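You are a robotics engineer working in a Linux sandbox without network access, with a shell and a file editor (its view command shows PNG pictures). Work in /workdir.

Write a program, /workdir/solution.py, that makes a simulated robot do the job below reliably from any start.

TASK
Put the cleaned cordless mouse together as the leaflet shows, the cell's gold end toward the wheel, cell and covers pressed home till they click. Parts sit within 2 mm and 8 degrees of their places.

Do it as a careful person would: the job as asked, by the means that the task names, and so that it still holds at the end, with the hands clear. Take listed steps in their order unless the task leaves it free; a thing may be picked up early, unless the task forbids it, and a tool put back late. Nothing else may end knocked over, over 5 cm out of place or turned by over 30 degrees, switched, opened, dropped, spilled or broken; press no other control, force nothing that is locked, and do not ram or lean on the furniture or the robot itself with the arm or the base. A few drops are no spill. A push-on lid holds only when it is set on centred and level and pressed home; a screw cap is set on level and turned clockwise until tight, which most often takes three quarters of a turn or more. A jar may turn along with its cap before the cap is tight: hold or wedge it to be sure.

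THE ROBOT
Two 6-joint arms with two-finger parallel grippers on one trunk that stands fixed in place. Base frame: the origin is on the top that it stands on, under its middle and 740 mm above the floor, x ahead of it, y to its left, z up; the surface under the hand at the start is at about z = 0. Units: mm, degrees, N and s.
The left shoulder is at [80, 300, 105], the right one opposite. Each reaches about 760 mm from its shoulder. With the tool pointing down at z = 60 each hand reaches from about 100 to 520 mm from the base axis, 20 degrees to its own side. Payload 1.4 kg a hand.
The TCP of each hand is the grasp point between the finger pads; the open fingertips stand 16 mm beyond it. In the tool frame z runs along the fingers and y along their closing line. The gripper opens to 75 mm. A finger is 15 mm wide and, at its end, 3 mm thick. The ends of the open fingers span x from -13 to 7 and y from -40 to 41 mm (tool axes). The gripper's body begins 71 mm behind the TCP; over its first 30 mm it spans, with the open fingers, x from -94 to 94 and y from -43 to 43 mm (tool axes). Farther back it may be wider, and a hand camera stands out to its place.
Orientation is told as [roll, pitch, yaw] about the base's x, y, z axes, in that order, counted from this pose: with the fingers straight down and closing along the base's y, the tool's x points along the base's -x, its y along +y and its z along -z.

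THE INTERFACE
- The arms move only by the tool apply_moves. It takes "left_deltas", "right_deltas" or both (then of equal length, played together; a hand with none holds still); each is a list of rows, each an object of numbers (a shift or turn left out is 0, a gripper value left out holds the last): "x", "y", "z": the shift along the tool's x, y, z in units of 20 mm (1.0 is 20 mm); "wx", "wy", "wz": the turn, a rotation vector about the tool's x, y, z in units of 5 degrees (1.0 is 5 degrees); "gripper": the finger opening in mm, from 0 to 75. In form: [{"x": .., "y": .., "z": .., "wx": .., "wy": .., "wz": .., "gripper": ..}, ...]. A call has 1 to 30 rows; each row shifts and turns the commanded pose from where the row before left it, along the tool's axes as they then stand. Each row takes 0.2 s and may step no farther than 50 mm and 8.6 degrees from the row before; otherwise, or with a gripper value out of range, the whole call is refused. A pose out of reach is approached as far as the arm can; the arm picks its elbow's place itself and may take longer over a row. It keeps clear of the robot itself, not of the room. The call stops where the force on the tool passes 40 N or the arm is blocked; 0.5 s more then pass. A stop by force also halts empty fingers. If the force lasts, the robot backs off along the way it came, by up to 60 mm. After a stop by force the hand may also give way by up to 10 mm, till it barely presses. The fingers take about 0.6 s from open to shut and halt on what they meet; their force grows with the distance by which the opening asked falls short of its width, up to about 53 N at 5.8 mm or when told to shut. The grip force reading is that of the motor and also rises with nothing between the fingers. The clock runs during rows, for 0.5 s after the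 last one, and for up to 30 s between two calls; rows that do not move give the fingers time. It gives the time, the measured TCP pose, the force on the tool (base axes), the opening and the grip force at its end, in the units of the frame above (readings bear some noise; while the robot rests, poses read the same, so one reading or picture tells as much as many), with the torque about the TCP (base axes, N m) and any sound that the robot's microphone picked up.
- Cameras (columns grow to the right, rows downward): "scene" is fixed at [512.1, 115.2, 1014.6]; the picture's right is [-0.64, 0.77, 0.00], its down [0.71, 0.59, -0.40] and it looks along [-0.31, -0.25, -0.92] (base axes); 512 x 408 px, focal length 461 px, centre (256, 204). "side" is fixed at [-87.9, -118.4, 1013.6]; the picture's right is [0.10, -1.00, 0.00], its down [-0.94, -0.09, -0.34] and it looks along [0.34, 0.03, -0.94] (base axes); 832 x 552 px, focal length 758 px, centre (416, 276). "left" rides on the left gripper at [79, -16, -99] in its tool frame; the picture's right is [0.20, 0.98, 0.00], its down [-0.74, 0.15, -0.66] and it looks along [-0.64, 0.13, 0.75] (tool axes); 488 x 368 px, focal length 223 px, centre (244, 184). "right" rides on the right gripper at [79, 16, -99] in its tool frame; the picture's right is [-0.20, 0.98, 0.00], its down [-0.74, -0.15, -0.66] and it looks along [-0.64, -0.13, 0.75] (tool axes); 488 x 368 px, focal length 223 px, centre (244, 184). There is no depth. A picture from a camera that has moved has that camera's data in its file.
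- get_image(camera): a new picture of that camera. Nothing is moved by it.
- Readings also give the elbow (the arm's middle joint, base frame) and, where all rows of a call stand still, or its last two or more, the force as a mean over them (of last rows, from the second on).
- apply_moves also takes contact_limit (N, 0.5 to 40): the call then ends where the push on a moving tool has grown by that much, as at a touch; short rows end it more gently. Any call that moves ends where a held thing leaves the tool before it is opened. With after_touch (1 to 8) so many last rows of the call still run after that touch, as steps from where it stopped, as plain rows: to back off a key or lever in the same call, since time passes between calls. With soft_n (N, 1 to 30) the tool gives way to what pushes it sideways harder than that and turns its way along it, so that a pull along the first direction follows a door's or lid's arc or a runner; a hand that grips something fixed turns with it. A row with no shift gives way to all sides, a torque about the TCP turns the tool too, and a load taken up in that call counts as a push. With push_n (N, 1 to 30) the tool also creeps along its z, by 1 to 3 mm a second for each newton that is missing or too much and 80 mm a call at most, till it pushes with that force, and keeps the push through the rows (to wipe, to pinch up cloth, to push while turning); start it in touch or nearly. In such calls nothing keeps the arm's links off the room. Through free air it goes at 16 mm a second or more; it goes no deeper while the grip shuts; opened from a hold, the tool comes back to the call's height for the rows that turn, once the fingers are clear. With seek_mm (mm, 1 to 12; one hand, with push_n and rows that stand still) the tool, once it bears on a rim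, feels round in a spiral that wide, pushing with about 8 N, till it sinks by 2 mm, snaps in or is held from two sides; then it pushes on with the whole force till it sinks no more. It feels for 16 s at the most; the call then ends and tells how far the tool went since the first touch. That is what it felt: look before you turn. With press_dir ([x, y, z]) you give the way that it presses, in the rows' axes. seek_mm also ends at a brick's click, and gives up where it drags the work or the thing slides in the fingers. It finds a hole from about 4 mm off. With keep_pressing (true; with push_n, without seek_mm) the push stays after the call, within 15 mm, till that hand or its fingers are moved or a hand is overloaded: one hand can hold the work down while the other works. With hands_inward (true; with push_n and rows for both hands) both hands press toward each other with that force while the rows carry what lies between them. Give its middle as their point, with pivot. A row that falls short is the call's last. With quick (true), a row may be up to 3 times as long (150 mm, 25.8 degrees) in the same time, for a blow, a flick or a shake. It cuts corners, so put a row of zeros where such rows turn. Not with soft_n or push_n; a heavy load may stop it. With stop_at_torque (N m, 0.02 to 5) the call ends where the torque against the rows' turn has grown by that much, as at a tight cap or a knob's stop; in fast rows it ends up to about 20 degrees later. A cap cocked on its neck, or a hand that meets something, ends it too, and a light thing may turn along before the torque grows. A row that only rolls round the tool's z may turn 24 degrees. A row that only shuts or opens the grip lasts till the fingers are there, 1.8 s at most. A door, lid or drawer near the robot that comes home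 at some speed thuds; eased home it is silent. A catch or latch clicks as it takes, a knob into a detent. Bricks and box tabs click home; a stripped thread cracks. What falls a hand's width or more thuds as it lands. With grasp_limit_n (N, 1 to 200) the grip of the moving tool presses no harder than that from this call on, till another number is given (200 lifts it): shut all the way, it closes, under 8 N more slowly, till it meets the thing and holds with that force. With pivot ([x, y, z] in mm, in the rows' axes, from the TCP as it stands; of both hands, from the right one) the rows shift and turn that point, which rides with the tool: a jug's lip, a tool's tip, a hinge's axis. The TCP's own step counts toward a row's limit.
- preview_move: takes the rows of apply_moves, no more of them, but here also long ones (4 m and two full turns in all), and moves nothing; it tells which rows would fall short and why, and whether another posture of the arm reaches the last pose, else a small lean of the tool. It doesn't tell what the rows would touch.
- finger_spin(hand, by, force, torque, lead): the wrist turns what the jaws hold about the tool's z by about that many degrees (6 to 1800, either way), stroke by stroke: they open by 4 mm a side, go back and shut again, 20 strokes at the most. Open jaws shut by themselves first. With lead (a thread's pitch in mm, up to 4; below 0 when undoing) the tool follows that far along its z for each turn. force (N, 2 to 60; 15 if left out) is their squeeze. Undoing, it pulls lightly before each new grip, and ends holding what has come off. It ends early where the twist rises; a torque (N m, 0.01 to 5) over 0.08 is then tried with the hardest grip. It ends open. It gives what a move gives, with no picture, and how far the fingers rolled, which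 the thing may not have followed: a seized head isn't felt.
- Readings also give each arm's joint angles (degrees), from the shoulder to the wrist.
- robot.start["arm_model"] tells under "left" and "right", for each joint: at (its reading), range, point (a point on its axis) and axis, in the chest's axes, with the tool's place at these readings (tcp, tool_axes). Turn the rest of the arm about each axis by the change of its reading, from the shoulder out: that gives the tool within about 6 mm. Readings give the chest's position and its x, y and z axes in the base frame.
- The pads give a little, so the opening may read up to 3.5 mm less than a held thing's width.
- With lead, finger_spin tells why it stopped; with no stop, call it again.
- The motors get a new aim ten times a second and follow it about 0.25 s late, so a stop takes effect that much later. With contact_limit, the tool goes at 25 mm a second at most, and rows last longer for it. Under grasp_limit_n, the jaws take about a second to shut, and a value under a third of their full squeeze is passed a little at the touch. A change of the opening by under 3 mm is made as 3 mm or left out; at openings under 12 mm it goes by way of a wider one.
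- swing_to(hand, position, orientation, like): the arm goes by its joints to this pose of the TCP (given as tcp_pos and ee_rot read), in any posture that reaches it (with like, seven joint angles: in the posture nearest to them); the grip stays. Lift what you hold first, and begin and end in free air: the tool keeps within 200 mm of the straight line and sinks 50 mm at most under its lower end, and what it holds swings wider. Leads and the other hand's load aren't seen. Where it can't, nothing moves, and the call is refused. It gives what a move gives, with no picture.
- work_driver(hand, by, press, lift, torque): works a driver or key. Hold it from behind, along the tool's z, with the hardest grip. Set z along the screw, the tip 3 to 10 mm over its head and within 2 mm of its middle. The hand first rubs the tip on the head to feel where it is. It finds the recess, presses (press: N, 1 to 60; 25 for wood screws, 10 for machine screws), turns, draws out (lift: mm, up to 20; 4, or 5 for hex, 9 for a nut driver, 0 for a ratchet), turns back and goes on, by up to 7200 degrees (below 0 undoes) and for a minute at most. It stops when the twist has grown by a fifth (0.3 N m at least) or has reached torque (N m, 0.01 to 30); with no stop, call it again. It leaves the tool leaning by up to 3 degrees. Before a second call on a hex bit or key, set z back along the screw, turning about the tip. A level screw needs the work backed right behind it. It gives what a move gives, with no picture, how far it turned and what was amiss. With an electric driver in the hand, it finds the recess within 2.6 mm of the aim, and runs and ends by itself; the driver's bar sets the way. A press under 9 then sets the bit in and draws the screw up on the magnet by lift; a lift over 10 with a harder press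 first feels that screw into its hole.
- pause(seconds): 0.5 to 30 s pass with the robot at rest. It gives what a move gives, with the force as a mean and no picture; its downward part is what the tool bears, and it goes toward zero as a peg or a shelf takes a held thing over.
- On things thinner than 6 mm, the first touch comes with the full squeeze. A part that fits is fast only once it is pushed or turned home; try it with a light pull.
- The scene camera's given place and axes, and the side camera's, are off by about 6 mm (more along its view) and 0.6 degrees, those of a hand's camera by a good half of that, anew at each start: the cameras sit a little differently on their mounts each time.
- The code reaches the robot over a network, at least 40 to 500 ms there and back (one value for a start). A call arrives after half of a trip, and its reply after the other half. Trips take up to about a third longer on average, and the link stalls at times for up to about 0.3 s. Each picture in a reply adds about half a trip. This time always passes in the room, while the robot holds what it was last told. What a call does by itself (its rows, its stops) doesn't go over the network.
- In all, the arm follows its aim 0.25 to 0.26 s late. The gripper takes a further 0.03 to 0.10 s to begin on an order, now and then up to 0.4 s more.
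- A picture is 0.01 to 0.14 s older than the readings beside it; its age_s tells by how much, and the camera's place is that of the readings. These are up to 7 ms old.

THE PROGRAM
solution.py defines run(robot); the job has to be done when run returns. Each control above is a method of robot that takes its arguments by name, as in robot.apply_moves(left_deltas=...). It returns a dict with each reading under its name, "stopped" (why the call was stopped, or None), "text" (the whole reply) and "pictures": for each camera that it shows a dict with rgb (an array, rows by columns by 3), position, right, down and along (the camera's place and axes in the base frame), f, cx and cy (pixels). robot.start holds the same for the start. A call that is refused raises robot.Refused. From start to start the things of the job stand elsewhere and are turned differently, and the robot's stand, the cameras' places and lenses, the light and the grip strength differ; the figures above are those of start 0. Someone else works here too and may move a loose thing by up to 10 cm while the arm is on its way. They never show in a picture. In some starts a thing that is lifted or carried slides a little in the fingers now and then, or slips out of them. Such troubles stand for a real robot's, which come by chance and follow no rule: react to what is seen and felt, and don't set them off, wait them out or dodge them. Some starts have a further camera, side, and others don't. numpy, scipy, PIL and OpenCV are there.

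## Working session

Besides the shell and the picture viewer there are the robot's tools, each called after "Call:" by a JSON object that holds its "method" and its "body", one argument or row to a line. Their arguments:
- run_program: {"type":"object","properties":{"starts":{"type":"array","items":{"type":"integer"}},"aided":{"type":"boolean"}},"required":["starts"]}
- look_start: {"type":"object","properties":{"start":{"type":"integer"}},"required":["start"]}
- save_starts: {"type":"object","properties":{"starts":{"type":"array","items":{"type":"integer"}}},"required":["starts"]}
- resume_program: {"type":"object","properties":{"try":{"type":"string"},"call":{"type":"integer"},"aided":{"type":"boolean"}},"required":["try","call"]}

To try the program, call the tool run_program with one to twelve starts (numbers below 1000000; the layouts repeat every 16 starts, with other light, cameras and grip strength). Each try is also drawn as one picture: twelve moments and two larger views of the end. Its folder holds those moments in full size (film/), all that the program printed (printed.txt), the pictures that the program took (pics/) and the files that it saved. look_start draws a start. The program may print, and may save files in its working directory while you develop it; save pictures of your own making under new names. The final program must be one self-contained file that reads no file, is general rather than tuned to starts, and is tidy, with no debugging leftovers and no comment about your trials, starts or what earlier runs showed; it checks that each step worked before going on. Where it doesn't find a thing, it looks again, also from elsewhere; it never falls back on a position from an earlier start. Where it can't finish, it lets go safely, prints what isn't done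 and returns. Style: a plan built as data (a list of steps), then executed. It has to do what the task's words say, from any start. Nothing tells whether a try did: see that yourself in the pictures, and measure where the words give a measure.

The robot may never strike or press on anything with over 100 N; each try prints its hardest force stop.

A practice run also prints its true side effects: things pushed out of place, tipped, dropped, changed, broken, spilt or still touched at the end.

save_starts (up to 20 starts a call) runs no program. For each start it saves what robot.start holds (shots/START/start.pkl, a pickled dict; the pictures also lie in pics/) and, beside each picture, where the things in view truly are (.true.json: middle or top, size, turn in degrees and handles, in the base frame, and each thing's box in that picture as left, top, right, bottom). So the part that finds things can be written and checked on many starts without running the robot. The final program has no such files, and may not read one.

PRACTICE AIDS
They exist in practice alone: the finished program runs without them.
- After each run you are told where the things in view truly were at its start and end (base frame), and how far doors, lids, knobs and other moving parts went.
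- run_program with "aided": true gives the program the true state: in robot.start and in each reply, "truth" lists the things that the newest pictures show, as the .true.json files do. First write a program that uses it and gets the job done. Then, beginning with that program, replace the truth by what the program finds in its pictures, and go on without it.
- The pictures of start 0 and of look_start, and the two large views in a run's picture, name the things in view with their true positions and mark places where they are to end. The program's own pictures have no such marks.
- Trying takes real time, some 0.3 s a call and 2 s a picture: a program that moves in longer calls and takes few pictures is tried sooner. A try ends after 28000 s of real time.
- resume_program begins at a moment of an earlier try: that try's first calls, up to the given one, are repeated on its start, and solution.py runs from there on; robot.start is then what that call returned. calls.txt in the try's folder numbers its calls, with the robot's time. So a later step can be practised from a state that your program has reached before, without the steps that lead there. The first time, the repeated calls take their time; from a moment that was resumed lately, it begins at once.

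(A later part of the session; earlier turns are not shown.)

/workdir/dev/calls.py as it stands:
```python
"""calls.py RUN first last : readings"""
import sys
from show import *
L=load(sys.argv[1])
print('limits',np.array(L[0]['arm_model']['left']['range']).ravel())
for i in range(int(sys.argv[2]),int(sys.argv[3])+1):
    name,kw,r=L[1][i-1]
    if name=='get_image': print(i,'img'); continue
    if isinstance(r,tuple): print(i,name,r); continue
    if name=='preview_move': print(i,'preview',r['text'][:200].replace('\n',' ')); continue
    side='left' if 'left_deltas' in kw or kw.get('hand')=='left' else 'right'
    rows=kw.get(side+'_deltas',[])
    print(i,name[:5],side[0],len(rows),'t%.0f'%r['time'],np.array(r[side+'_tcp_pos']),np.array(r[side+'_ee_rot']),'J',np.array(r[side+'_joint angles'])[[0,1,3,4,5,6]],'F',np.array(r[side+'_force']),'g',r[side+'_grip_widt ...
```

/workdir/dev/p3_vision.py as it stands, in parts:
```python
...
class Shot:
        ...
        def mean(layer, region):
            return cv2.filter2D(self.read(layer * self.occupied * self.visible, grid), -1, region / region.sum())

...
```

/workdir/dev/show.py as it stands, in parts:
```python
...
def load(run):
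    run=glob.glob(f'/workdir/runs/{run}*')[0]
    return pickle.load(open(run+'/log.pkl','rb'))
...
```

```bash
cd /workdir/dev; export OMP_NUM_THREADS=1; awk '$1>=8 && $1<=150' ../runs/024_start103/notes.txt | cut -c1-170 | head -90; python3 calls.py 024_start103 17 26 | cut -c1-220
```

```text
8 go to mouse right 1 0 0 0.00
9 spot mouse 18 0.84 0.88 <202.1 -245.0 0.2 yaw 57.9 tilt 2.9>
10 near [2.2 -18.3 -28.2 -0.0 2.0 0.9]
12 track mouse 0.82 0.87 [0.3 0.2 -0.1 -0.3 -0.2 -0.3]
12 near [0.8 1.3 1.7 0.2 -0.8 -0.3]
12 near [0.8 1.3 -23.2 0.2 -0.8 -0.3]
17 track mouse 0.77 0.83 [0.7 0.7 0.1 -0.2 0.1 0.5]
17 near [-0.2 1.2 0.6 0.0 -0.4 -0.0]
18 gripped 52.80 [-1.2 -2.0 -0.6]
20 feel 0.79 0.80 [-0.0 -0.9 0.8 -0.6 -0.4 -0.3]
25 TROUBLE the mouse slipped
28 survey scene mouse 18 0.84 <219.5 -225.4 -0.7 yaw 54.4 tilt 0.2>
28 set out 212.05 ((117.81 <250.0 -100.0 0.0 yaw 105.0 tilt 0.0>) (145.13 <250.0 -100.0 0.0 yaw 120.0 tilt 0.0>))
31 go to mouse right 1 10 0 13.33
32 spot mouse 18 0.87 0.91 <218.6 -227.4 1.6 yaw 54.4 tilt 0.5>
33 near [-0.2 -2.3 -28.3 0.8 0.2 -0.0]
35 track mouse 0.86 0.90 [-0.3 -0.6 -0.2 -0.0 -0.0 -0.3]
35 near [0.7 -0.4 -0.1 0.3 -0.4 -0.4]
35 near [0.7 -0.4 -25.0 0.3 -0.4 -0.4]
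37 track mouse 0.81 0.88 [0.3 0.2 0.1 0.1 0.4 0.1]
37 near [0.6 1.3 -0.3 -0.3 0.1 -0.1]
38 gripped 52.80 [-1.5 -2.5 -0.6]
40 feel 0.81 0.82 [0.0 -0.7 0.2 -0.1 -0.4 0.1]
45 TROUBLE the mouse slipped
48 survey scene mouse 18 0.85 <252.8 -146.1 -1.8 yaw 97.6 tilt 0.8>
48 set out 113.60 ((121.81 <250.0 -100.0 0.0 yaw 105.0 tilt 0.0>) (148.54 <250.0 -100.0 0.0 yaw 120.0 tilt 0.0>))
48 bring board 22.12 6.00
51 go to board left -1 10 0 22.12
52 spot board 16 0.87 0.92 <189.5 155.6 -0.3 yaw -110.1 tilt 2.1>
53 near [0.9 -3.4 -44.7 -1.0 -3.0 -6.5]
57 track board 0.81 0.94 [-0.3 1.4 0.3 0.3 0.3 0.2]
57 near [3.6 1.4 -1.6 0.7 -0.9 0.3]
57 near [3.6 1.4 -14.1 0.7 -0.9 0.3]
61 track board 0.77 0.92 [0.7 -0.5 -0.1 -0.2 -0.2 -0.0]
61 near [0.8 -0.3 0.1 -0.6 -0.3 0.1]
62 gripped 15.40 [-0.0 2.1 4.1]
64 feel 0.83 0.94 [0.3 -1.2 0.4 -0.4 -1.2 0.3]
68 spot mouse 18 0.81 0.89 <248.3 -172.3 15.1 yaw 95.5 tilt 2.3>
69 feel 0.72 0.85 [-0.0 -0.0 0.2 0.6 0.4 0.0]
69 station 21 [-7.8 -19.1 -20.5 2.0 -1.7 -2.2]
75 watch (0.92 0.94) [-0.4 1.2 0.0 0.2 0.4 -0.2] [0.0 -0.0 0.1 0.2 -0.0 0.0]
75 station 21 [-1.0 -0.2 -1.1 -0.5 0.7 -0.1]
77 watch (0.89 0.84) [-0.1 -0.4 0.7 -0.0 0.1 0.1] [-0.0 0.0 -0.1 -0.0 0.1 0.1]
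77 station 10.50 [0.9 1.2 -0.7 -0.2 0.8 -0.2]
85 watch (0.91 0.87) [0.4 0.5 -0.7 0.2 -0.2 -0.1] [0.0 0.0 -0.1 -0.0 -0.1 -0.1]
85 station 10.50 [-0.5 0.6 -2.5 -0.5 1.5 -0.3]
93 watch (0.92 0.89) [-0.3 -0.9 0.1 -0.0 0.2 0.2] [-0.0 -0.0 0.1 0.0 0.0 0.1]
93 station 10.50 [-0.5 0.3 -2.7 -0.7 1.5 -0.5]
101 watch (0.89 0.86) [0.2 -0.4 -0.9 0.1 0.0 0.3] [-0.0 0.1 -0.1 0.0 -0.0 -0.1]
101 station 10.50 [-0.7 1.6 -2.9 -0.8 2.2 -0.9]
109 watch (0.89 0.87) [0.3 0.5 -0.2 0.3 -0.3 -0.0] [0.0 -0.1 0.1 -0.2 -0.1 -0.1]
109 station 10.50 [-2.7 0.3 -2.9 -1.3 3.4 -0.4]
118 watch (0.90 0.86) [-0.0 -1.4 0.7 -0.3 -0.1 0.2] [-0.0 -0.1 0.0 -0.1 0.1 0.1]
118 station 10.50 [0.0 -0.7 -3.4 -0.9 3.1 -1.0]
126 watch (0.93 0.88) [-0.1 -1.7 -0.1 -0.1 0.2 -0.0] [0.0 -0.0 0.1 -0.0 0.1 0.0]
126 station 10.50 [0.6 -1.0 0.2 -1.7 1.5 -0.2]
132 watch (0.91 0.88) [-0.1 -0.3 0.1 0.1 -0.0 0.2] [-0.0 0.0 -0.0 -0.1 -0.0 0.0]
135 watch (0.89 0.90) [-1.1 1.5 0.6 0.1 0.2 0.2] [-0.0 0.0 -0.1 0.1 0.0 0.1]
135 down [-0.7 0.6 4.5 -2.8 -1.3 0.3]
137 watch (0.92 0.91) [0.6 -0.4 -0.7 0.1 -0.3 0.1] [-0.0 0.1 -0.1 -0.0 -0.0 -0.1]
138 feel 0.77 0.92 [-0.0 -0.0 0.0 -0.1 0.0 -0.0]
138 station 21 [-3.6 4.1 -8.0 -1.0 2.8 -0.1]
141 watch (0.90 0.87) [0.0 -2.3 0.2 -0.2 0.7 0.2] [-0.0 -0.0 -0.1 -0.2 0.2 0.0]
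141 station 21 [2.1 0.8 0.9 -0.7 0.2 0.2]
143 watch (0.92 0.90) [-0.1 0.7 0.2 0.1 -0.2 -0.0] [0.0 -0.0 0.3 0.4 -0.0 -0.0]
143 station 21 [-0.6 -0.1 -0.7 -0.6 0.8 -0.4]
145 watch (0.85 0.85) [0.1 0.2 0.4 -0.1 0.2 -0.1] [0.0 0.0 0.0 -0.0 -0.0 0.1]
145 station 10.50 [1.3 0.4 -3.3 -0.7 0.7 -0.5]
limits [-148.  173.  -88.  118.    0.    0.    2.  175.  -88.   88.    2.  178. -118.  118.]
17 img
18 apply r 4 t58 [ 208.4 -248.2   17.7] [ -0.8   3.  -31.6] J [  7.6 -10.5 139.9  53.3  88.7  39.2] F [ 1.7 -0.6  2.1] g 52.8   
19 apply r 10 t61 [ 206.9 -248.9   46.3] [ -0.8   3.  -31.7] J [  7.6 -13.5 135.3  61.1  88.7  39.2] F [-0.5 -1.2 -2. ] g 52.8   
20 img
21 preview every row is in reach
22 apply r 24 t65 [ 215.7 -239.1   87.4] [ -0.4   2.5 -27.9] J [ 10.6 -13.5 125.5  70.2  88.7  38.5] F [-0.5 -1.2 -0.7] g 31.8  stopped in row 9 (right hand): the held thing left the tool; the commanded pose is now the m
23 apply r 5 t66 [ 215.2 -239.3  130.4] [ -0.8   3.1 -28. ] J [ 10.6 -13.6 116.   80.5  88.7  38.5] F [-0.2 -0.7 -1.5] g 0.0   
24 swing r 0 t67 [ 215.7 -239.3  130.1] [ -0.7   3.  -28.1] J [ 10.5 -13.6 116.   80.4  88.7  38.5] F [0.  0.7 0. ] g 0.0   
25 pause r 0 t69 [ 215.7 -239.3  130.1] [ -0.7   3.  -28.1] J [ 10.5 -13.6 116.   80.4  88.7  38.5] F [ 0.8 -0.1 -0.3] g 0.0   
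26 preview every row is in reach
```

```bash
cd /workdir/dev; export OMP_NUM_THREADS=1; python3 calls.py 024_start103 69 137 | grep -v img | cut -c1-150; grep -E "^[0-9]+ down" ../runs/024_start103/notes.txt
```

```text
limits [-148.  173.  -88.  118.    0.    0.    2.  175.  -88.   88.    2.  178. -118.  118.]
70 apply l 9 t175 [ 215.  -179.3   76.3] [   3.6   13.  -178.4] J [ 81.   48.9  49.6  76.2 102.4 -98.4] F [-0.9  4.3 -1.4] g 15.4   
71 apply l 4 t176 [ 217.  -180.2   77.1] [   4.1   13.5 -177.8] J [ 81.   48.7  49.9  75.6 102.9 -98. ] F [-0.2 -3.2  0.7] g 15.4   
72 apply l 4 t178 [ 216.8 -179.7   73.3] [   3.9   13.5 -178.1] J [ 81.   48.6  50.9  74.7 102.9 -98.2] F [-0.2 -2.8  0.9] g 15.4   
73 apply l 4 t179 [ 216.4 -178.9   71.5] [   3.6   13.5 -178.3] J [ 81.   48.6  51.3  74.7 102.8 -98.4] F [-0.1 -2.6  1.2] g 15.4   
74 apply l 4 t181 [ 215.7 -175.9   67.7] [   2.8   13.4 -178.5] J [ 81.   48.6  52.2  74.7 102.9 -98.3] F [-0.6 -2.8  0. ] g 15.4   
76 apply l 6 t184 [ 216.1 -176.9   57.6] [   3.2   13.5 -178.3] J [ 81.   48.3  55.   71.7 102.9 -98.3] F [ 1.  -6.4  1.7] g 15.4   
78 apply l 4 t186 [ 217.7 -176.7   58.6] [   3.3   13.9 -177.6] J [ 81.   48.5  54.6  71.9 103.4 -97.6] F [ 0.   3.9 -0.2] g 15.4   
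79 apply l 4 t187 [ 217.4 -176.8   58.9] [   3.1   14.  -178.4] J [ 81.   48.4  54.8  71.9 103.4 -98.3] F [ 0.  -3.3  0.3] g 15.4   
80 apply l 4 t189 [ 217.3 -176.4   58.5] [   3.3   13.9 -177.5] J [ 81.   48.6  54.6  72.  103.4 -97.4] F [-0.6  4.2 -0.7] g 15.4   
81 apply l 4 t190 [ 217.2 -176.3   58.7] [   3.5   13.9 -176.9] J [ 81.1  48.6  54.5  71.9 103.4 -96.9] F [ 0.1  4.2 -0.5] g 15.4   
82 apply l 4 t192 [ 217.6 -176.7   59. ] [   3.1   14.1 -178.2] J [ 81.   48.5  54.6  72.  103.5 -98.2] F [-0.2 -1.3 -0.3] g 15.4   
83 apply l 4 t193 [ 217.3 -176.5   58.6] [   3.3   14.  -177.4] J [ 81.1  48.6  54.5  71.9 103.5 -97.3] F [-1.1  2.5  0.5] g 15.4   
84 apply l 4 t195 [ 216.9 -176.2   58.8] [   2.9   14.  -178.2] J [ 81.1  48.5  54.5  72.2 103.5 -98.1] F [ 0.5  0.7 -0.7] g 15.4   
86 apply l 4 t197 [ 217.  -176.    55.9] [   2.8   13.9 -177.5] J [ 81.1  49.   54.3  72.3 103.5 -97.3] F [-1.2  4.2 -1. ] g 15.4   
87 apply l 4 t199 [ 217.3 -176.8   58.7] [   3.4   14.  -176.9] J [ 81.1  48.9  53.8  72.4 103.5 -96.8] F [-0.4 -0.3 -0.7] g 15.4   
88 apply l 4 t200 [ 216.3 -174.1   54.5] [   2.1   13.9 -178.4] J [ 81.1  48.8  54.9  72.3 103.5 -98. ] F [ 1.2 -2.8  0.8] g 15.4   
89 apply l 4 t202 [ 217.2 -176.2   57.3] [   2.1   14.2 -179.6] J [ 81.1  48.8  54.4  72.5 103.7 -99.2] F [ 0.3 -2.7 -0.1] g 15.4   
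90 apply l 4 t203 [ 217.  -175.4   56.8] [   2.3   14.1 -178.5] J [ 81.1  48.9  54.4  72.5 103.7 -98.2] F [0.4 1.  0.5] g 15.4   
91 apply l 4 t204 [ 217.4 -175.7   57.5] [   2.5   14.1 -178.3] J [ 81.1  48.9  54.2  72.6 103.7 -98. ] F [ 0.3  1.6 -0.7] g 15.4   
92 apply l 4 t206 [ 217.8 -176.2   59. ] [   2.8   14.1 -177.9] J [ 81.1  48.8  54.   72.6 103.7 -97.8] F [ 0.8 -1.3  0.5] g 15.4   
94 apply l 4 t208 [ 217.  -175.9   58.4] [   2.8   14.1 -177.7] J [ 81.1  48.9  54.   72.6 103.7 -97.5] F [-0.1  1.2  0.4] g 15.4   
95 apply l 4 t210 [ 217.1 -176.2   58.4] [   2.6   14.3 -178.1] J [ 81.1  49.   53.9  72.7 103.8 -97.8] F [-0.4  4.5 -0.5] g 15.4   
96 apply l 4 t211 [ 218.  -175.8   58.5] [   2.6   14.6 -177.8] J [ 81.2  49.   53.9  72.7 104.2 -97.5] F [-0.4  1.6  0.9] g 15.4   
97 apply l 4 t213 [ 217.9 -176.2   58.6] [   2.6   14.7 -177.8] J [ 81.2  49.1  53.7  72.8 104.2 -97.5] F [-0.8  6.5  0. ] g 15.4   
98 apply l 4 t214 [ 218.1 -176.1   58.6] [   2.7   14.7 -177.5] J [ 81.2  49.1  53.8  72.7 104.2 -97.2] F [0.1 4.3 0.9] g 15.4   
99 apply l 4 t216 [ 218.3 -175.9   58.5] [   2.8   14.7 -177.1] J [ 81.2  49.2  53.7  72.7 104.3 -96.8] F [-0.7  4.1  0.3] g 15.4   
100 apply l 4 t217 [ 218.2 -177.3   58.4] [   3.    14.7 -177.1] J [ 81.2  49.4  53.2  72.8 104.3 -96.9] F [-0.9  1.5  2.3] g 15.4   
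102 apply l 4 t220 [ 219.8 -176.    58.9] [   2.3   15.6 -178. ] J [ 81.3  49.3  53.6  72.8 105.2 -97.6] F [-0.1 -3.6  2.7] g 15.4   
103 apply l 4 t221 [ 219.4 -176.5   58.2] [   2.7   15.5 -177.1] J [ 81.3  49.5  53.4  72.8 105.1 -96.7] F [-0.5  2.8  2.4] g 15.4   
104 apply l 4 t223 [ 220.  -176.1   58.4] [   2.5   15.5 -177.5] J [ 81.2  49.3  53.6  72.7 105.1 -97.2] F [ 0.3 -3.6  4.4] g 15.4   
105 apply l 4 t224 [ 219.6 -176.4   58. ] [   2.7   15.5 -176.9] J [ 81.3  49.6  53.4  72.7 105.1 -96.5] F [-0.8  4.   1.4] g 15.4   
106 apply l 4 t226 [ 219.7 -176.1   58.3] [   2.5   15.4 -177.4] J [ 81.2  49.4  53.5  72.8 105.1 -97.1] F [ 0.4 -2.1  2.4] g 15.4   
107 apply l 4 t227 [ 219.8 -176.2   57.7] [   2.7   15.4 -176.7] J [ 81.2  49.7  53.1  72.9 105.  -96.4] F [-0.1  3.7  2.5] g 15.4   
108 apply l 4 t229 [ 219.4 -176.2   58.1] [   2.4   15.4 -177.6] J [ 81.3  49.5  53.4  72.9 105.  -97.2] F [-0.5 -5.   5.4] g 15.4   
110 apply l 4 t231 [ 219.2 -176.3   57.5] [   2.9   15.4 -176.5] J [ 81.3  49.7  53.2  72.8 105.  -96.1] F [0.5 3.8 2.4] g 15.4   
111 apply l 4 t232 [ 219.2 -176.    57.9] [   2.6   15.4 -177.5] J [ 81.3  49.3  53.8  72.6 105.  -97.2] F [ 0.5 -5.5  6.3] g 15.4   
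112 apply l 2 t234 [ 219.3 -176.8   59.4] [   2.5   15.8 -177.7] J [ 81.4  49.3  53.5  72.8 105.4 -97.3] F [ 0.7  0.3 -1.9] g 15.4   
113 apply l 4 t235 [ 214.9 -173.1   57.8] [   1.7   14.3 -178. ] J [ 81.4  49.2  53.6  73.8 104.  -97.3] F [ 0.6  0.  -1.2] g 15.4   
114 apply l 4 t236 [ 218.7 -175.6   59.3] [   2.3   15.7 -177.8] J [ 81.4  49.3  53.6  73.  105.3 -97.3] F [ 0.5 -0.3  0.2] g 15.4   
115 apply l 4 t238 [ 219.  -175.2   59.2] [   2.4   15.6 -177.3] J [ 81.4  49.3  53.5  73.1 105.2 -96.8] F [-0.1  3.5 -0.9] g 15.4   
116 apply l 4 t239 [ 216.3 -175.9   58. ] [   2.6   14.7 -177.3] J [ 81.4  49.3  53.6  73.  104.3 -96.8] F [ 0.3  2.3 -0.2] g 15.4   
117 apply l 4 t241 [ 217.9 -175.1   59.1] [   2.6   15.3 -176.9] J [ 81.4  49.3  53.4  73.1 105.  -96.4] F [ 0.7  4.  -0.9] g 15.4   
119 apply l 4 t243 [ 216.8 -176.4   55.3] [   2.6   12.6 -178.4] J [ 80.7  49.2  53.7  72.8 102.1 -98.5] F [-0.5  0.2 -0.1] g 15.4   
120 apply l 4 t245 [ 219.  -175.5   57.1] [   2.6   13.6 -177.5] J [ 80.8  49.3  53.5  73.  103.2 -97.5] F [-0.1  2.6 -0.7] g 15.4   
121 apply l 4 t246 [ 219.1 -176.1   58.1] [   2.8   13.6 -177.3] J [ 80.7  49.3  53.2  73.  103.2 -97.4] F [-0.1  3.1 -0.8] g 15.4   
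122 apply l 4 t248 [ 218.4 -175.3   50.6] [   2.    13.6 -177.1] J [ 80.8  50.2  53.1  73.1 103.3 -96.9] F [-1.4  4.9 -0.9] g 15.4   
123 apply l 4 t249 [ 219.9 -176.9   55.6] [   2.7   14.  -176.7] J [ 80.8  50.1  52.4  73.3 103.6 -96.7] F [ 0.2 -2.7 -1.1] g 15.4   
124 apply l 4 t251 [ 218.6 -173.6   54.4] [   1.2   13.7 -178.1] J [ 80.8  50.2  52.3  74.4 103.5 -97.8] F [ 0.1  2.3 -0.7] g 15.4   
125 apply l 4 t252 [ 219.7 -174.9   55.4] [   1.6   13.9 -177.9] J [ 80.8  50.2  52.2  74.2 103.5 -97.7] F [-0.5  1.3 -0.4] g 15.4   
127 apply l 4 t255 [ 220.3 -176.    57. ] [   1.6   14.3 -178.5] J [ 80.8  50.2  51.9  74.3 103.9 -98.3] F [-1.2  2.6 -0.9] g 15.4   
128 apply l 4 t256 [ 220.3 -175.7   57.3] [   1.8   14.3 -177.7] J [ 80.8  50.3  51.8  74.4 104.  -97.5] F [-0.3  3.9 -2. ] g 15.4   
129 apply l 4 t258 [ 220.2 -174.8   52.7] [   1.2   14.5 -177.6] J [ 80.9  50.8  51.8  74.3 104.2 -97.3] F [-0.9  4.8 -0.4] g 15.4   
130 apply l 4 t259 [ 221.1 -175.8   57. ] [   1.7   14.7 -177.9] J [ 80.9  50.4  51.8  74.3 104.4 -97.7] F [-0.3 -2.4 -0.2] g 15.4   
131 apply l 4 t261 [ 220.8 -175.4   56.3] [   1.8   14.6 -177.2] J [ 80.9  50.5  51.7  74.3 104.3 -97. ] F [-0.8  1.1 -0.6] g 15.4   
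133 apply l 12 t265 [ 220.9 -175.8   45.4] [   1.6   14.6 -177.2] J [ 80.9  50.9  53.5  72.3 104.3 -96.9] F [-0.6 -1.5  5.7] g 15.4   
134 apply l 2 t266 [ 218.6 -178.1   50.5] [   2.    14.7 -177.4] J [ 81.2  50.9  52.2  73.2 104.4 -96.9] F [ 0.3 -0.6 -0.4] g 15.4   
136 apply l 8 t269 [ 219.5 -181.3   74.4] [   2.2   14.7 -177.4] J [ 81.2  52.3  44.3  79.4 104.4 -97. ] F [-0.6  6.8 -0.5] g 15.4   
135 down [-0.7 0.6 4.5 -2.8 -1.3 0.3]
172 down [-1.1 1.1 6.9 -1.1 1.0 -0.6]
239 down [-1.4 0.8 7.5 -0.7 -0.3 -0.8]
291 down [-10.3 1.9 16.7 -4.2 2.1 1.7]
414 down [-5.0 -5.3 17.4 -4.3 1.7 0.9]
595 down [0.5 0.0 2.1 -4.8 1.4 -1.2]
622 down [0.4 1.2 0.6 0.0 -0.0 -0.1]
724 down [-0.0 0.9 1.3 2.2 1.1 1.2]
758 down [0.6 -0.1 3.9 1.3 -0.8 0.1]
805 down [-0.3 0.1 0.7 -0.0 -0.1 -0.2]
876 down [0.3 -0.5 1.8 -2.8 -1.3 -0.1]
```

```bash
cd /workdir/dev; export OMP_NUM_THREADS=1; python3 show.py 024_start103 77,93,126,135 80 360 4 raw
```

```text
(no output)
```

View /workdir/w/a.png

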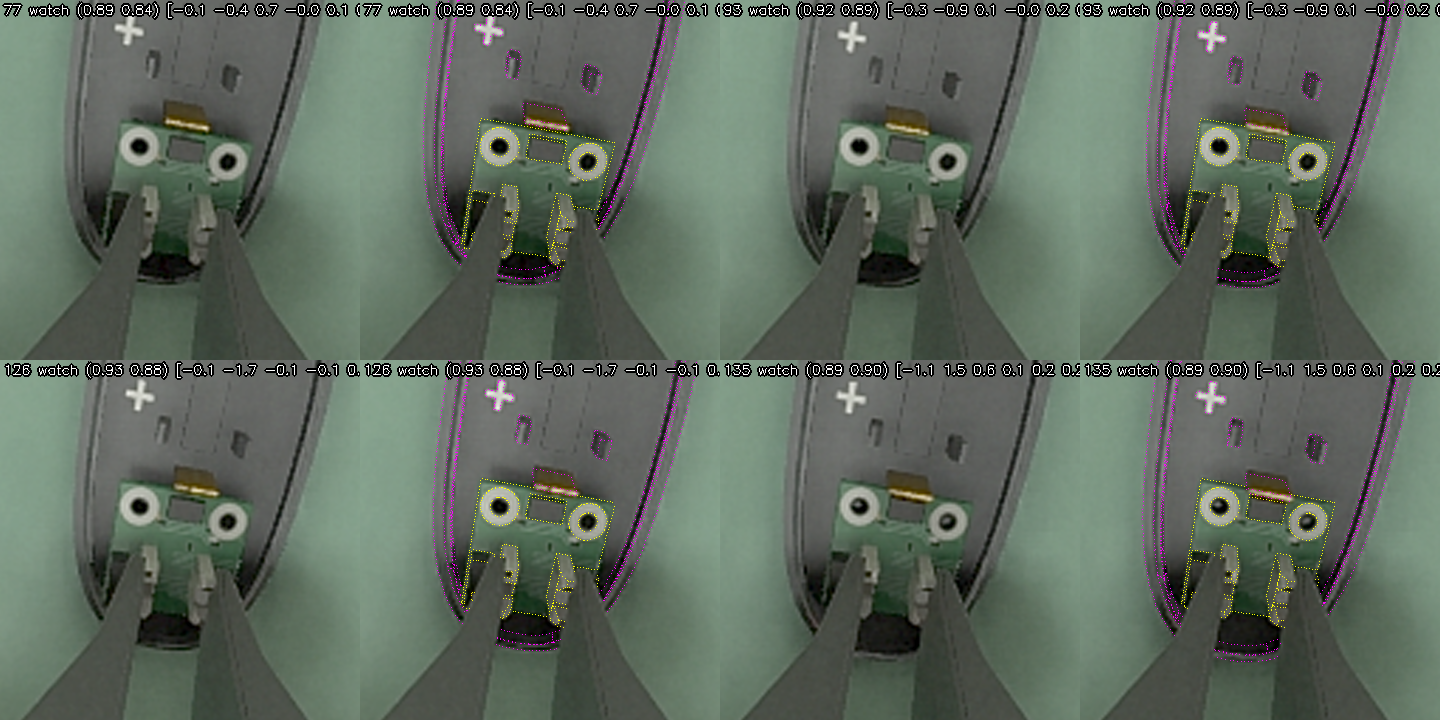

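```bash
cd /workdir/dev; export OMP_NUM_THREADS=1; cat > st_reach.py <<'E'
import sys,os,re
from show import *
rows=[]
for d in sorted(sum((glob.glob(f'/workdir/runs/{p}*') for p in sys.argv[1:]),[])):
    L=load(os.path.basename(d)); N=L[2]; part=None; start=None
    for n in N:
        if n['kind']=='go to': part=n['text'].split(' go to ')[1]
        if n['kind']=='station' and start is None: start=n['call']; k=0
        if n['kind']=='station': k+=1
        if n['kind'] in('down','leaned','examine','TROUBLE') and start is not None:
            side='left' if ' left' in part else 'right'
            r=[c[2] for c in L[1][start:n['call']+1] if c[0]=='apply_moves' and isinstance(c[2],dict)]
            if r:
                J=r[-1][side+'_joint angles']; p=r[-1][side+'_tcp_pos']
                rows.append((part.split()[0],J[1],np.hypot(p[0]-60,abs(p[1]-(300 if side=='left' else -300))),n['call']-start,k,os.path.basename(d)))
            start=None
a=np.array([r[1:5] for r in rows],float)
for lo,hi in ((0,200),(200,260),(260,320),(320,380),(380,420),(420,460),(460,600)):
    m=(a[:,1]>=lo)&(a[:,1]<hi)
    if m.any(): print(lo,hi,m.sum(),'J2',a[m,0].mean().round(),'calls',np.percentile(a[m,2],[25,50,75,90]),'looks',a[m,3].mean().round(1))
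for nm in('board','wheel','cell','button','palm'):
    m=np.array([r[0]==nm for r in rows]); print(nm,m.sum(),np.percentile(a[m,2],[25,50,75,90]))
E
python3 st_reach.py 017 02
```

```text
200 260 11 J2 3.0 calls [11. 15. 18. 22.] looks 4.3
260 320 39 J2 18.0 calls [10.5 13.  20.  25. ] looks 4.3
320 380 58 J2 22.0 calls [11.25 17.   21.75 28.3 ] looks 4.5
380 420 22 J2 29.0 calls [12.   14.5  20.75 26.9 ] looks 4.9
420 460 5 J2 36.0 calls [13. 16. 20. 20.] looks 3.4
460 600 8 J2 51.0 calls [30.25 42.   64.5  82.2 ] looks 7.9
board 41 [15. 20. 28. 47.]
wheel 25 [ 9.  11.  13.  18.8]
cell 23 [13.  18.  19.  22.4]
button 28 [11.   13.5  16.75 24.6 ]
palm 26 [12.5 17.  23.5 26.5]
```

```bash
cd /workdir/dev; export OMP_NUM_THREADS=1; awk '$1>=618 && $1<=660' ../runs/024_start103/notes.txt | cut -c1-170 | grep -v -E "near|track"; grep -B6 -A3 TROUBLE ../runs/024_start102/notes.txt | cut -c1-150; python3 calls.py 024_start103 618 625 | cut -c1-150;  python3 show.py 024_start103 622,625,632 70 330 4 raw
```

```text
619 watch (0.87 0.47) [0.0 -0.0 0.3 -0.1 -0.4 -0.3] [0.1 0.1 -0.0 -0.0 -0.1 0.2]
619 station 18.50 [0.3 -0.1 -0.2 -0.5 -0.1 0.1]
622 watch (0.82 0.54) [-0.7 -0.2 -0.4 0.2 -0.5 0.2] [-0.0 0.1 0.1 0.0 -0.1 0.4]
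622 down [0.4 1.2 0.6 0.0 -0.0 -0.1]
625 examine wheel (0.76 0.77) ([0.1 1.0 2.4 -0.5 -1.1 -0.4] [0.1 1.0 2.4 -1.7 0.7 179.6]) 0.83 0.74
625 TROUBLE the wheel is not home
625 bring wheel 15.68 0.19
631 go to wheel left -1 10 0 15.68
632 spot mouse 32 0.75 0.80 <254.3 -170.0 13.4 yaw 100.9 tilt 1.1>
644 gripped 5.90 [-1.9 2.9 6.1]
646 draw out 1.02 22.39 0.77
648 feel 0.48 0.33 [0.3 -1.5 -0.9 0.0 0.9 -0.4]
648 TROUBLE the wheel needs another grip
658 TROUBLE the wheel slipped
224 station 9 [0.0 -0.4 -0.1 -0.6 -0.2 -0.2]
227 watch (0.63 0.69) [-0.4 1.6 -0.8 0.1 0.1 -0.5] [-0.0 0.0 -0.1 0.0 0.0 0.1]
227 down [-0.0 -2.9 2.0 -0.3 1.0 0.8]
230 leaned 9 False
233 leaned 17 False
236 examine palm cover (0.83 0.84) ([1.0 -3.9 2.8 -0.8 -0.5 0.2]) 0.77 0.81
236 TROUBLE the palm cover is not home
236 bring palm cover 16.25 8.57
240 go to palm cover right 1 0 0 16.25
241 spot mouse 36 0.79 0.76 <219.7 5.9 -0.9 yaw -91.8 tilt 2.5>
limits [-148.  173.  -88.  118.    0.    0.    2.  175.  -88.   88.    2.  178. -118.  118.]
618 apply r 4 t1236 [ 236.8 -155.3   61.1] [ 0.9 12.3 12. ] J [ 31.9  11.8 109.7  69.8  84.9  19.5] F [-0.3 -0.1  0.2] g 7.3   
619 img
620 apply r 16 t1240 [ 237.  -155.6   41.8] [ 0.9 12.4 11.9] J [ 31.8  13.2 112.6  65.6  85.   19.6] F [0.6 0.4 4.7] g 7.3   
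621 apply r 2 t1242 [ 236.4 -156.1   42.6] [ 0.8 12.5 11.8] J [ 31.8  13.2 112.6  65.8  85.   19.6] F [-0.3  0.1  2.3] g 7.3   
622 img
623 apply r 4 t1244 [ 236.4 -156.2   42.7] [ 0.8 12.6 11.8] J [ 31.8  13.2 112.6  65.8  85.   19.6] F [ 0.   0.8 -0.9] g 20.3   
624 apply r 11 t1247 [ 237.2 -156.2   83.2] [ 0.8 12.8 11.8] J [ 31.7  10.9 105.8  75.2  84.9  19.5] F [ 0.2  0.2 -2.1] g 20.3   
625 img
```

View /workdir/w/a.png

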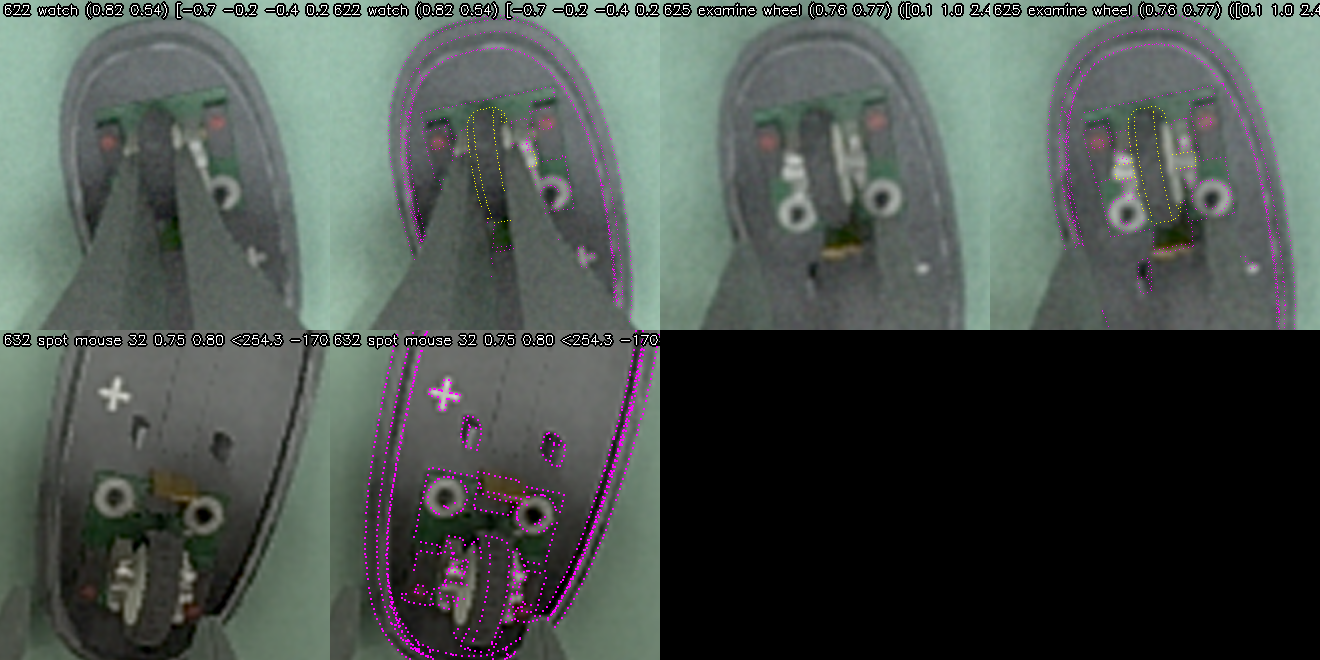

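```bash
cd /workdir/dev; for p in board wheel; do echo $p; cat ../runs/01[7-9]*/notes.txt ../runs/02*/notes.txt | grep -E "^[0-9]+ examine $p" | sed -E 's/^[^[]*\[([^]]*)\].*/\1/' | awk '{printf "%s,%s,%s/%.0f ", $1,$2,$3, sqrt($4*$4+$5*$5)}'; echo; done; echo down;  for f in ../runs/01[7-9]*/notes.txt ../runs/02*/notes.txt; do awk '/ go to /{p=$4} / down \[/{d=$0} / leaned /{l=$3 $4} / examine (palm|button|cell)/{ if(d){sub(/.*down /,"",d); print p, d, l; d=""}}' $f; done | sort | awk '{print}' | grep palm
```

```text
board
0.4,0.2,1.5/2 -0.6,0.4,0.6/1 0.1,-0.1,-0.3/0 -0.4,0.5,-0.2/0 -0.3,0.2,-0.2/0 0.2,-0.8,-0.9/1 0.5,0.2,1.3/2 0.1,-0.9,-0.6/1 -0.4,0.4,0.4/0 -0.2,0.3,-0.3/1 -0.0,0.1,1.5/2 0.5,0.3,-0.4/0 -0.1,0.5,0.8/2 0.5,-0.2,-0.0/0 56.9,8.3,0.6/6 2.5,6.9,3.2/9 -0.5,0.2,0.5/2 2.6,-0.8,4.2/19 0.3,-0.4,0.6/1 -0.1,-0.4,1.4/1 -9.3,0.8,5.5/16 -0.1,0.4,0.1/1 24.8,-10.9,9.9/28 -0.2,0.4,-0.2/1 -6.1,3.0,6.2/15 -8.4,3.2,7.1/17 0.6,0.2,0.3/1 0.2,0.6,0.6/0 -0.6,-0.0,1.0/1 0.5,0.4,0.6/1 -0.4,-0.0,0.2/1 0.2,-0.3,0.8/1 0.1,-0.1,0.4/1 
wheel
-0.5,0.1,0.0/1 0.0,-0.1,1.4/0 -0.2,-0.3,1.7/0 -0.0,0.8,1.9/2 -0.4,0.4,-0.7/1 0.1,0.2,-0.5/0 -0.2,0.4,-1.0/2 -0.5,0.4,-0.5/2 -0.9,0.7,0.4/0 -0.3,-0.1,-0.5/0 -0.1,0.1,0.4/2 0.5,0.0,0.7/2 -0.6,0.2,0.7/2 0.3,-0.7,1.2/1 0.0,0.0,0.9/1 0.8,-0.4,0.2/1 -0.0,0.4,-0.2/0 0.1,1.0,2.4/1 -0.3,0.8,1.7/2 -0.6,0.2,-0.6/1 0.3,-0.3,-1.2/2 0.3,0.2,-0.3/2 -0.1,-0.2,0.1/1 -0.1,-1.2,0.4/2 -0.0,-0.3,0.4/1 
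down
palm [-0.0 -2.9 2.0 -0.3 1.0 0.8] 17False
palm [-0.0 0.5 1.7 2.4 0.2 -0.2] 17True
palm [-0.4 1.4 1.6 1.9 0.2 -0.2] 17True
palm [-0.6 1.3 1.9 0.7 1.0 0.2] 17True
palm [-0.7 0.4 0.8 1.1 0.6 -1.0] 17True
palm [-0.7 0.6 1.2 0.3 0.3 0.1] 17True
palm [-0.9 1.4 2.0 1.3 1.1 -0.2] 17True
palm [0.0 -2.2 3.5 0.2 -1.1 -0.4] 17False
palm [0.2 -0.3 1.0 1.3 -0.1 -0.2] 17False
palm [0.3 -0.1 1.4 -0.7 0.7 -0.1] 17True
palm [0.3 -0.5 1.8 -2.8 -1.3 -0.1] 17False
palm [0.3 0.6 2.6 -0.0 -0.5 0.6] 17False
palm [0.3 1.3 1.9 1.5 -0.2 -0.1] 17True
palm [0.5 0.1 1.7 0.1 -1.4 -0.4] 17True
palm [0.6 -0.5 1.7 2.1 -0.0 -0.1] 17True
palm [0.6 -1.4 2.1 1.2 -0.9 0.1] 17False
palm [0.8 1.2 1.8 1.2 0.1 0.3] 17False
```

```bash
cd /workdir/dev; ls; wc -l p*.py; cat build.sh; cat ed.py
```

```text
board3.pkl
brief.sh
build.sh
button3.pkl
button4.pkl
calls.py
cell3.pkl
cell4.pkl
dv.py
e1.py
e2.py
e3.py
e4.py
e5.py
e6.py
e7.py
e8.py
ed.py
eng.py
finger.pkl
fit_all.py
fit_b.py
fit_f.py
fit_g.py
fit_shell.py
flow.sh
fs2.py
g_fit.py
g_fit2.py
g_fit3.py
g_load.py
g_scan.py
guard1.pkl
lib0.py
mont.py
mont2.py
old
p1_geometry.py
p2_models.py
p3_vision.py
p4_arm.py
p5_job.py
p9_dev.py
palm3.pkl
palm4.pkl
s.txt
shell.pkl
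shell2.pkl
shell3.pkl
show.py
st_ins.py
st_off.py
st_reach.py
t1.py
t_a.py
t_back.py
t_cal.py
t_cal2.py
t_cell.py
t_depth.py
t_eval.py
t_feel.py
t_feel2.py
t_feel3.py
t_mount.py
t_plan.py
t_rum.py
t_scene.py
t_shade.py
t_tone.py
t_x.py
tones.pkl
tones.py
v17
v21
wheel3.pkl
x_drop.py
x_drop2.py
x_flip.py
x_flipb.py
x_resume120.py
    92 p1_geometry.py
   243 p2_models.py
   354 p3_vision.py
   342 p4_arm.py
   858 p5_job.py
    36 p9_dev.py
  1925 total
#!/bin/bash
cd /workdir/dev; cat p1_geometry.py p2_models.py p3_vision.py p4_arm.py p5_job.py $1 p9_dev.py > ../solution.py; python3 -m py_compile ../solution.py && rm -rf ../__pycache__; wc -l ../solution.py; date
def sub(path, old, new, count=1):
    s = open(path).read()
    assert s.count(old) == count, (path, old, s.count(old))
    open(path, 'w').write(s.replace(old, new))
def between(path, start, end, new):
    s = open(path).read()
    assert s.count(start) == 1, (start, s.count(start))
    i = s.index(start); j = s.index(end, i + 1)
    open(path, 'w').write(s[:i] + new + s[j:])
G, M, V, A, J = 'p1_geometry.py', 'p2_models.py', 'p3_vision.py', 'p4_arm.py', 'p5_job.py'
```

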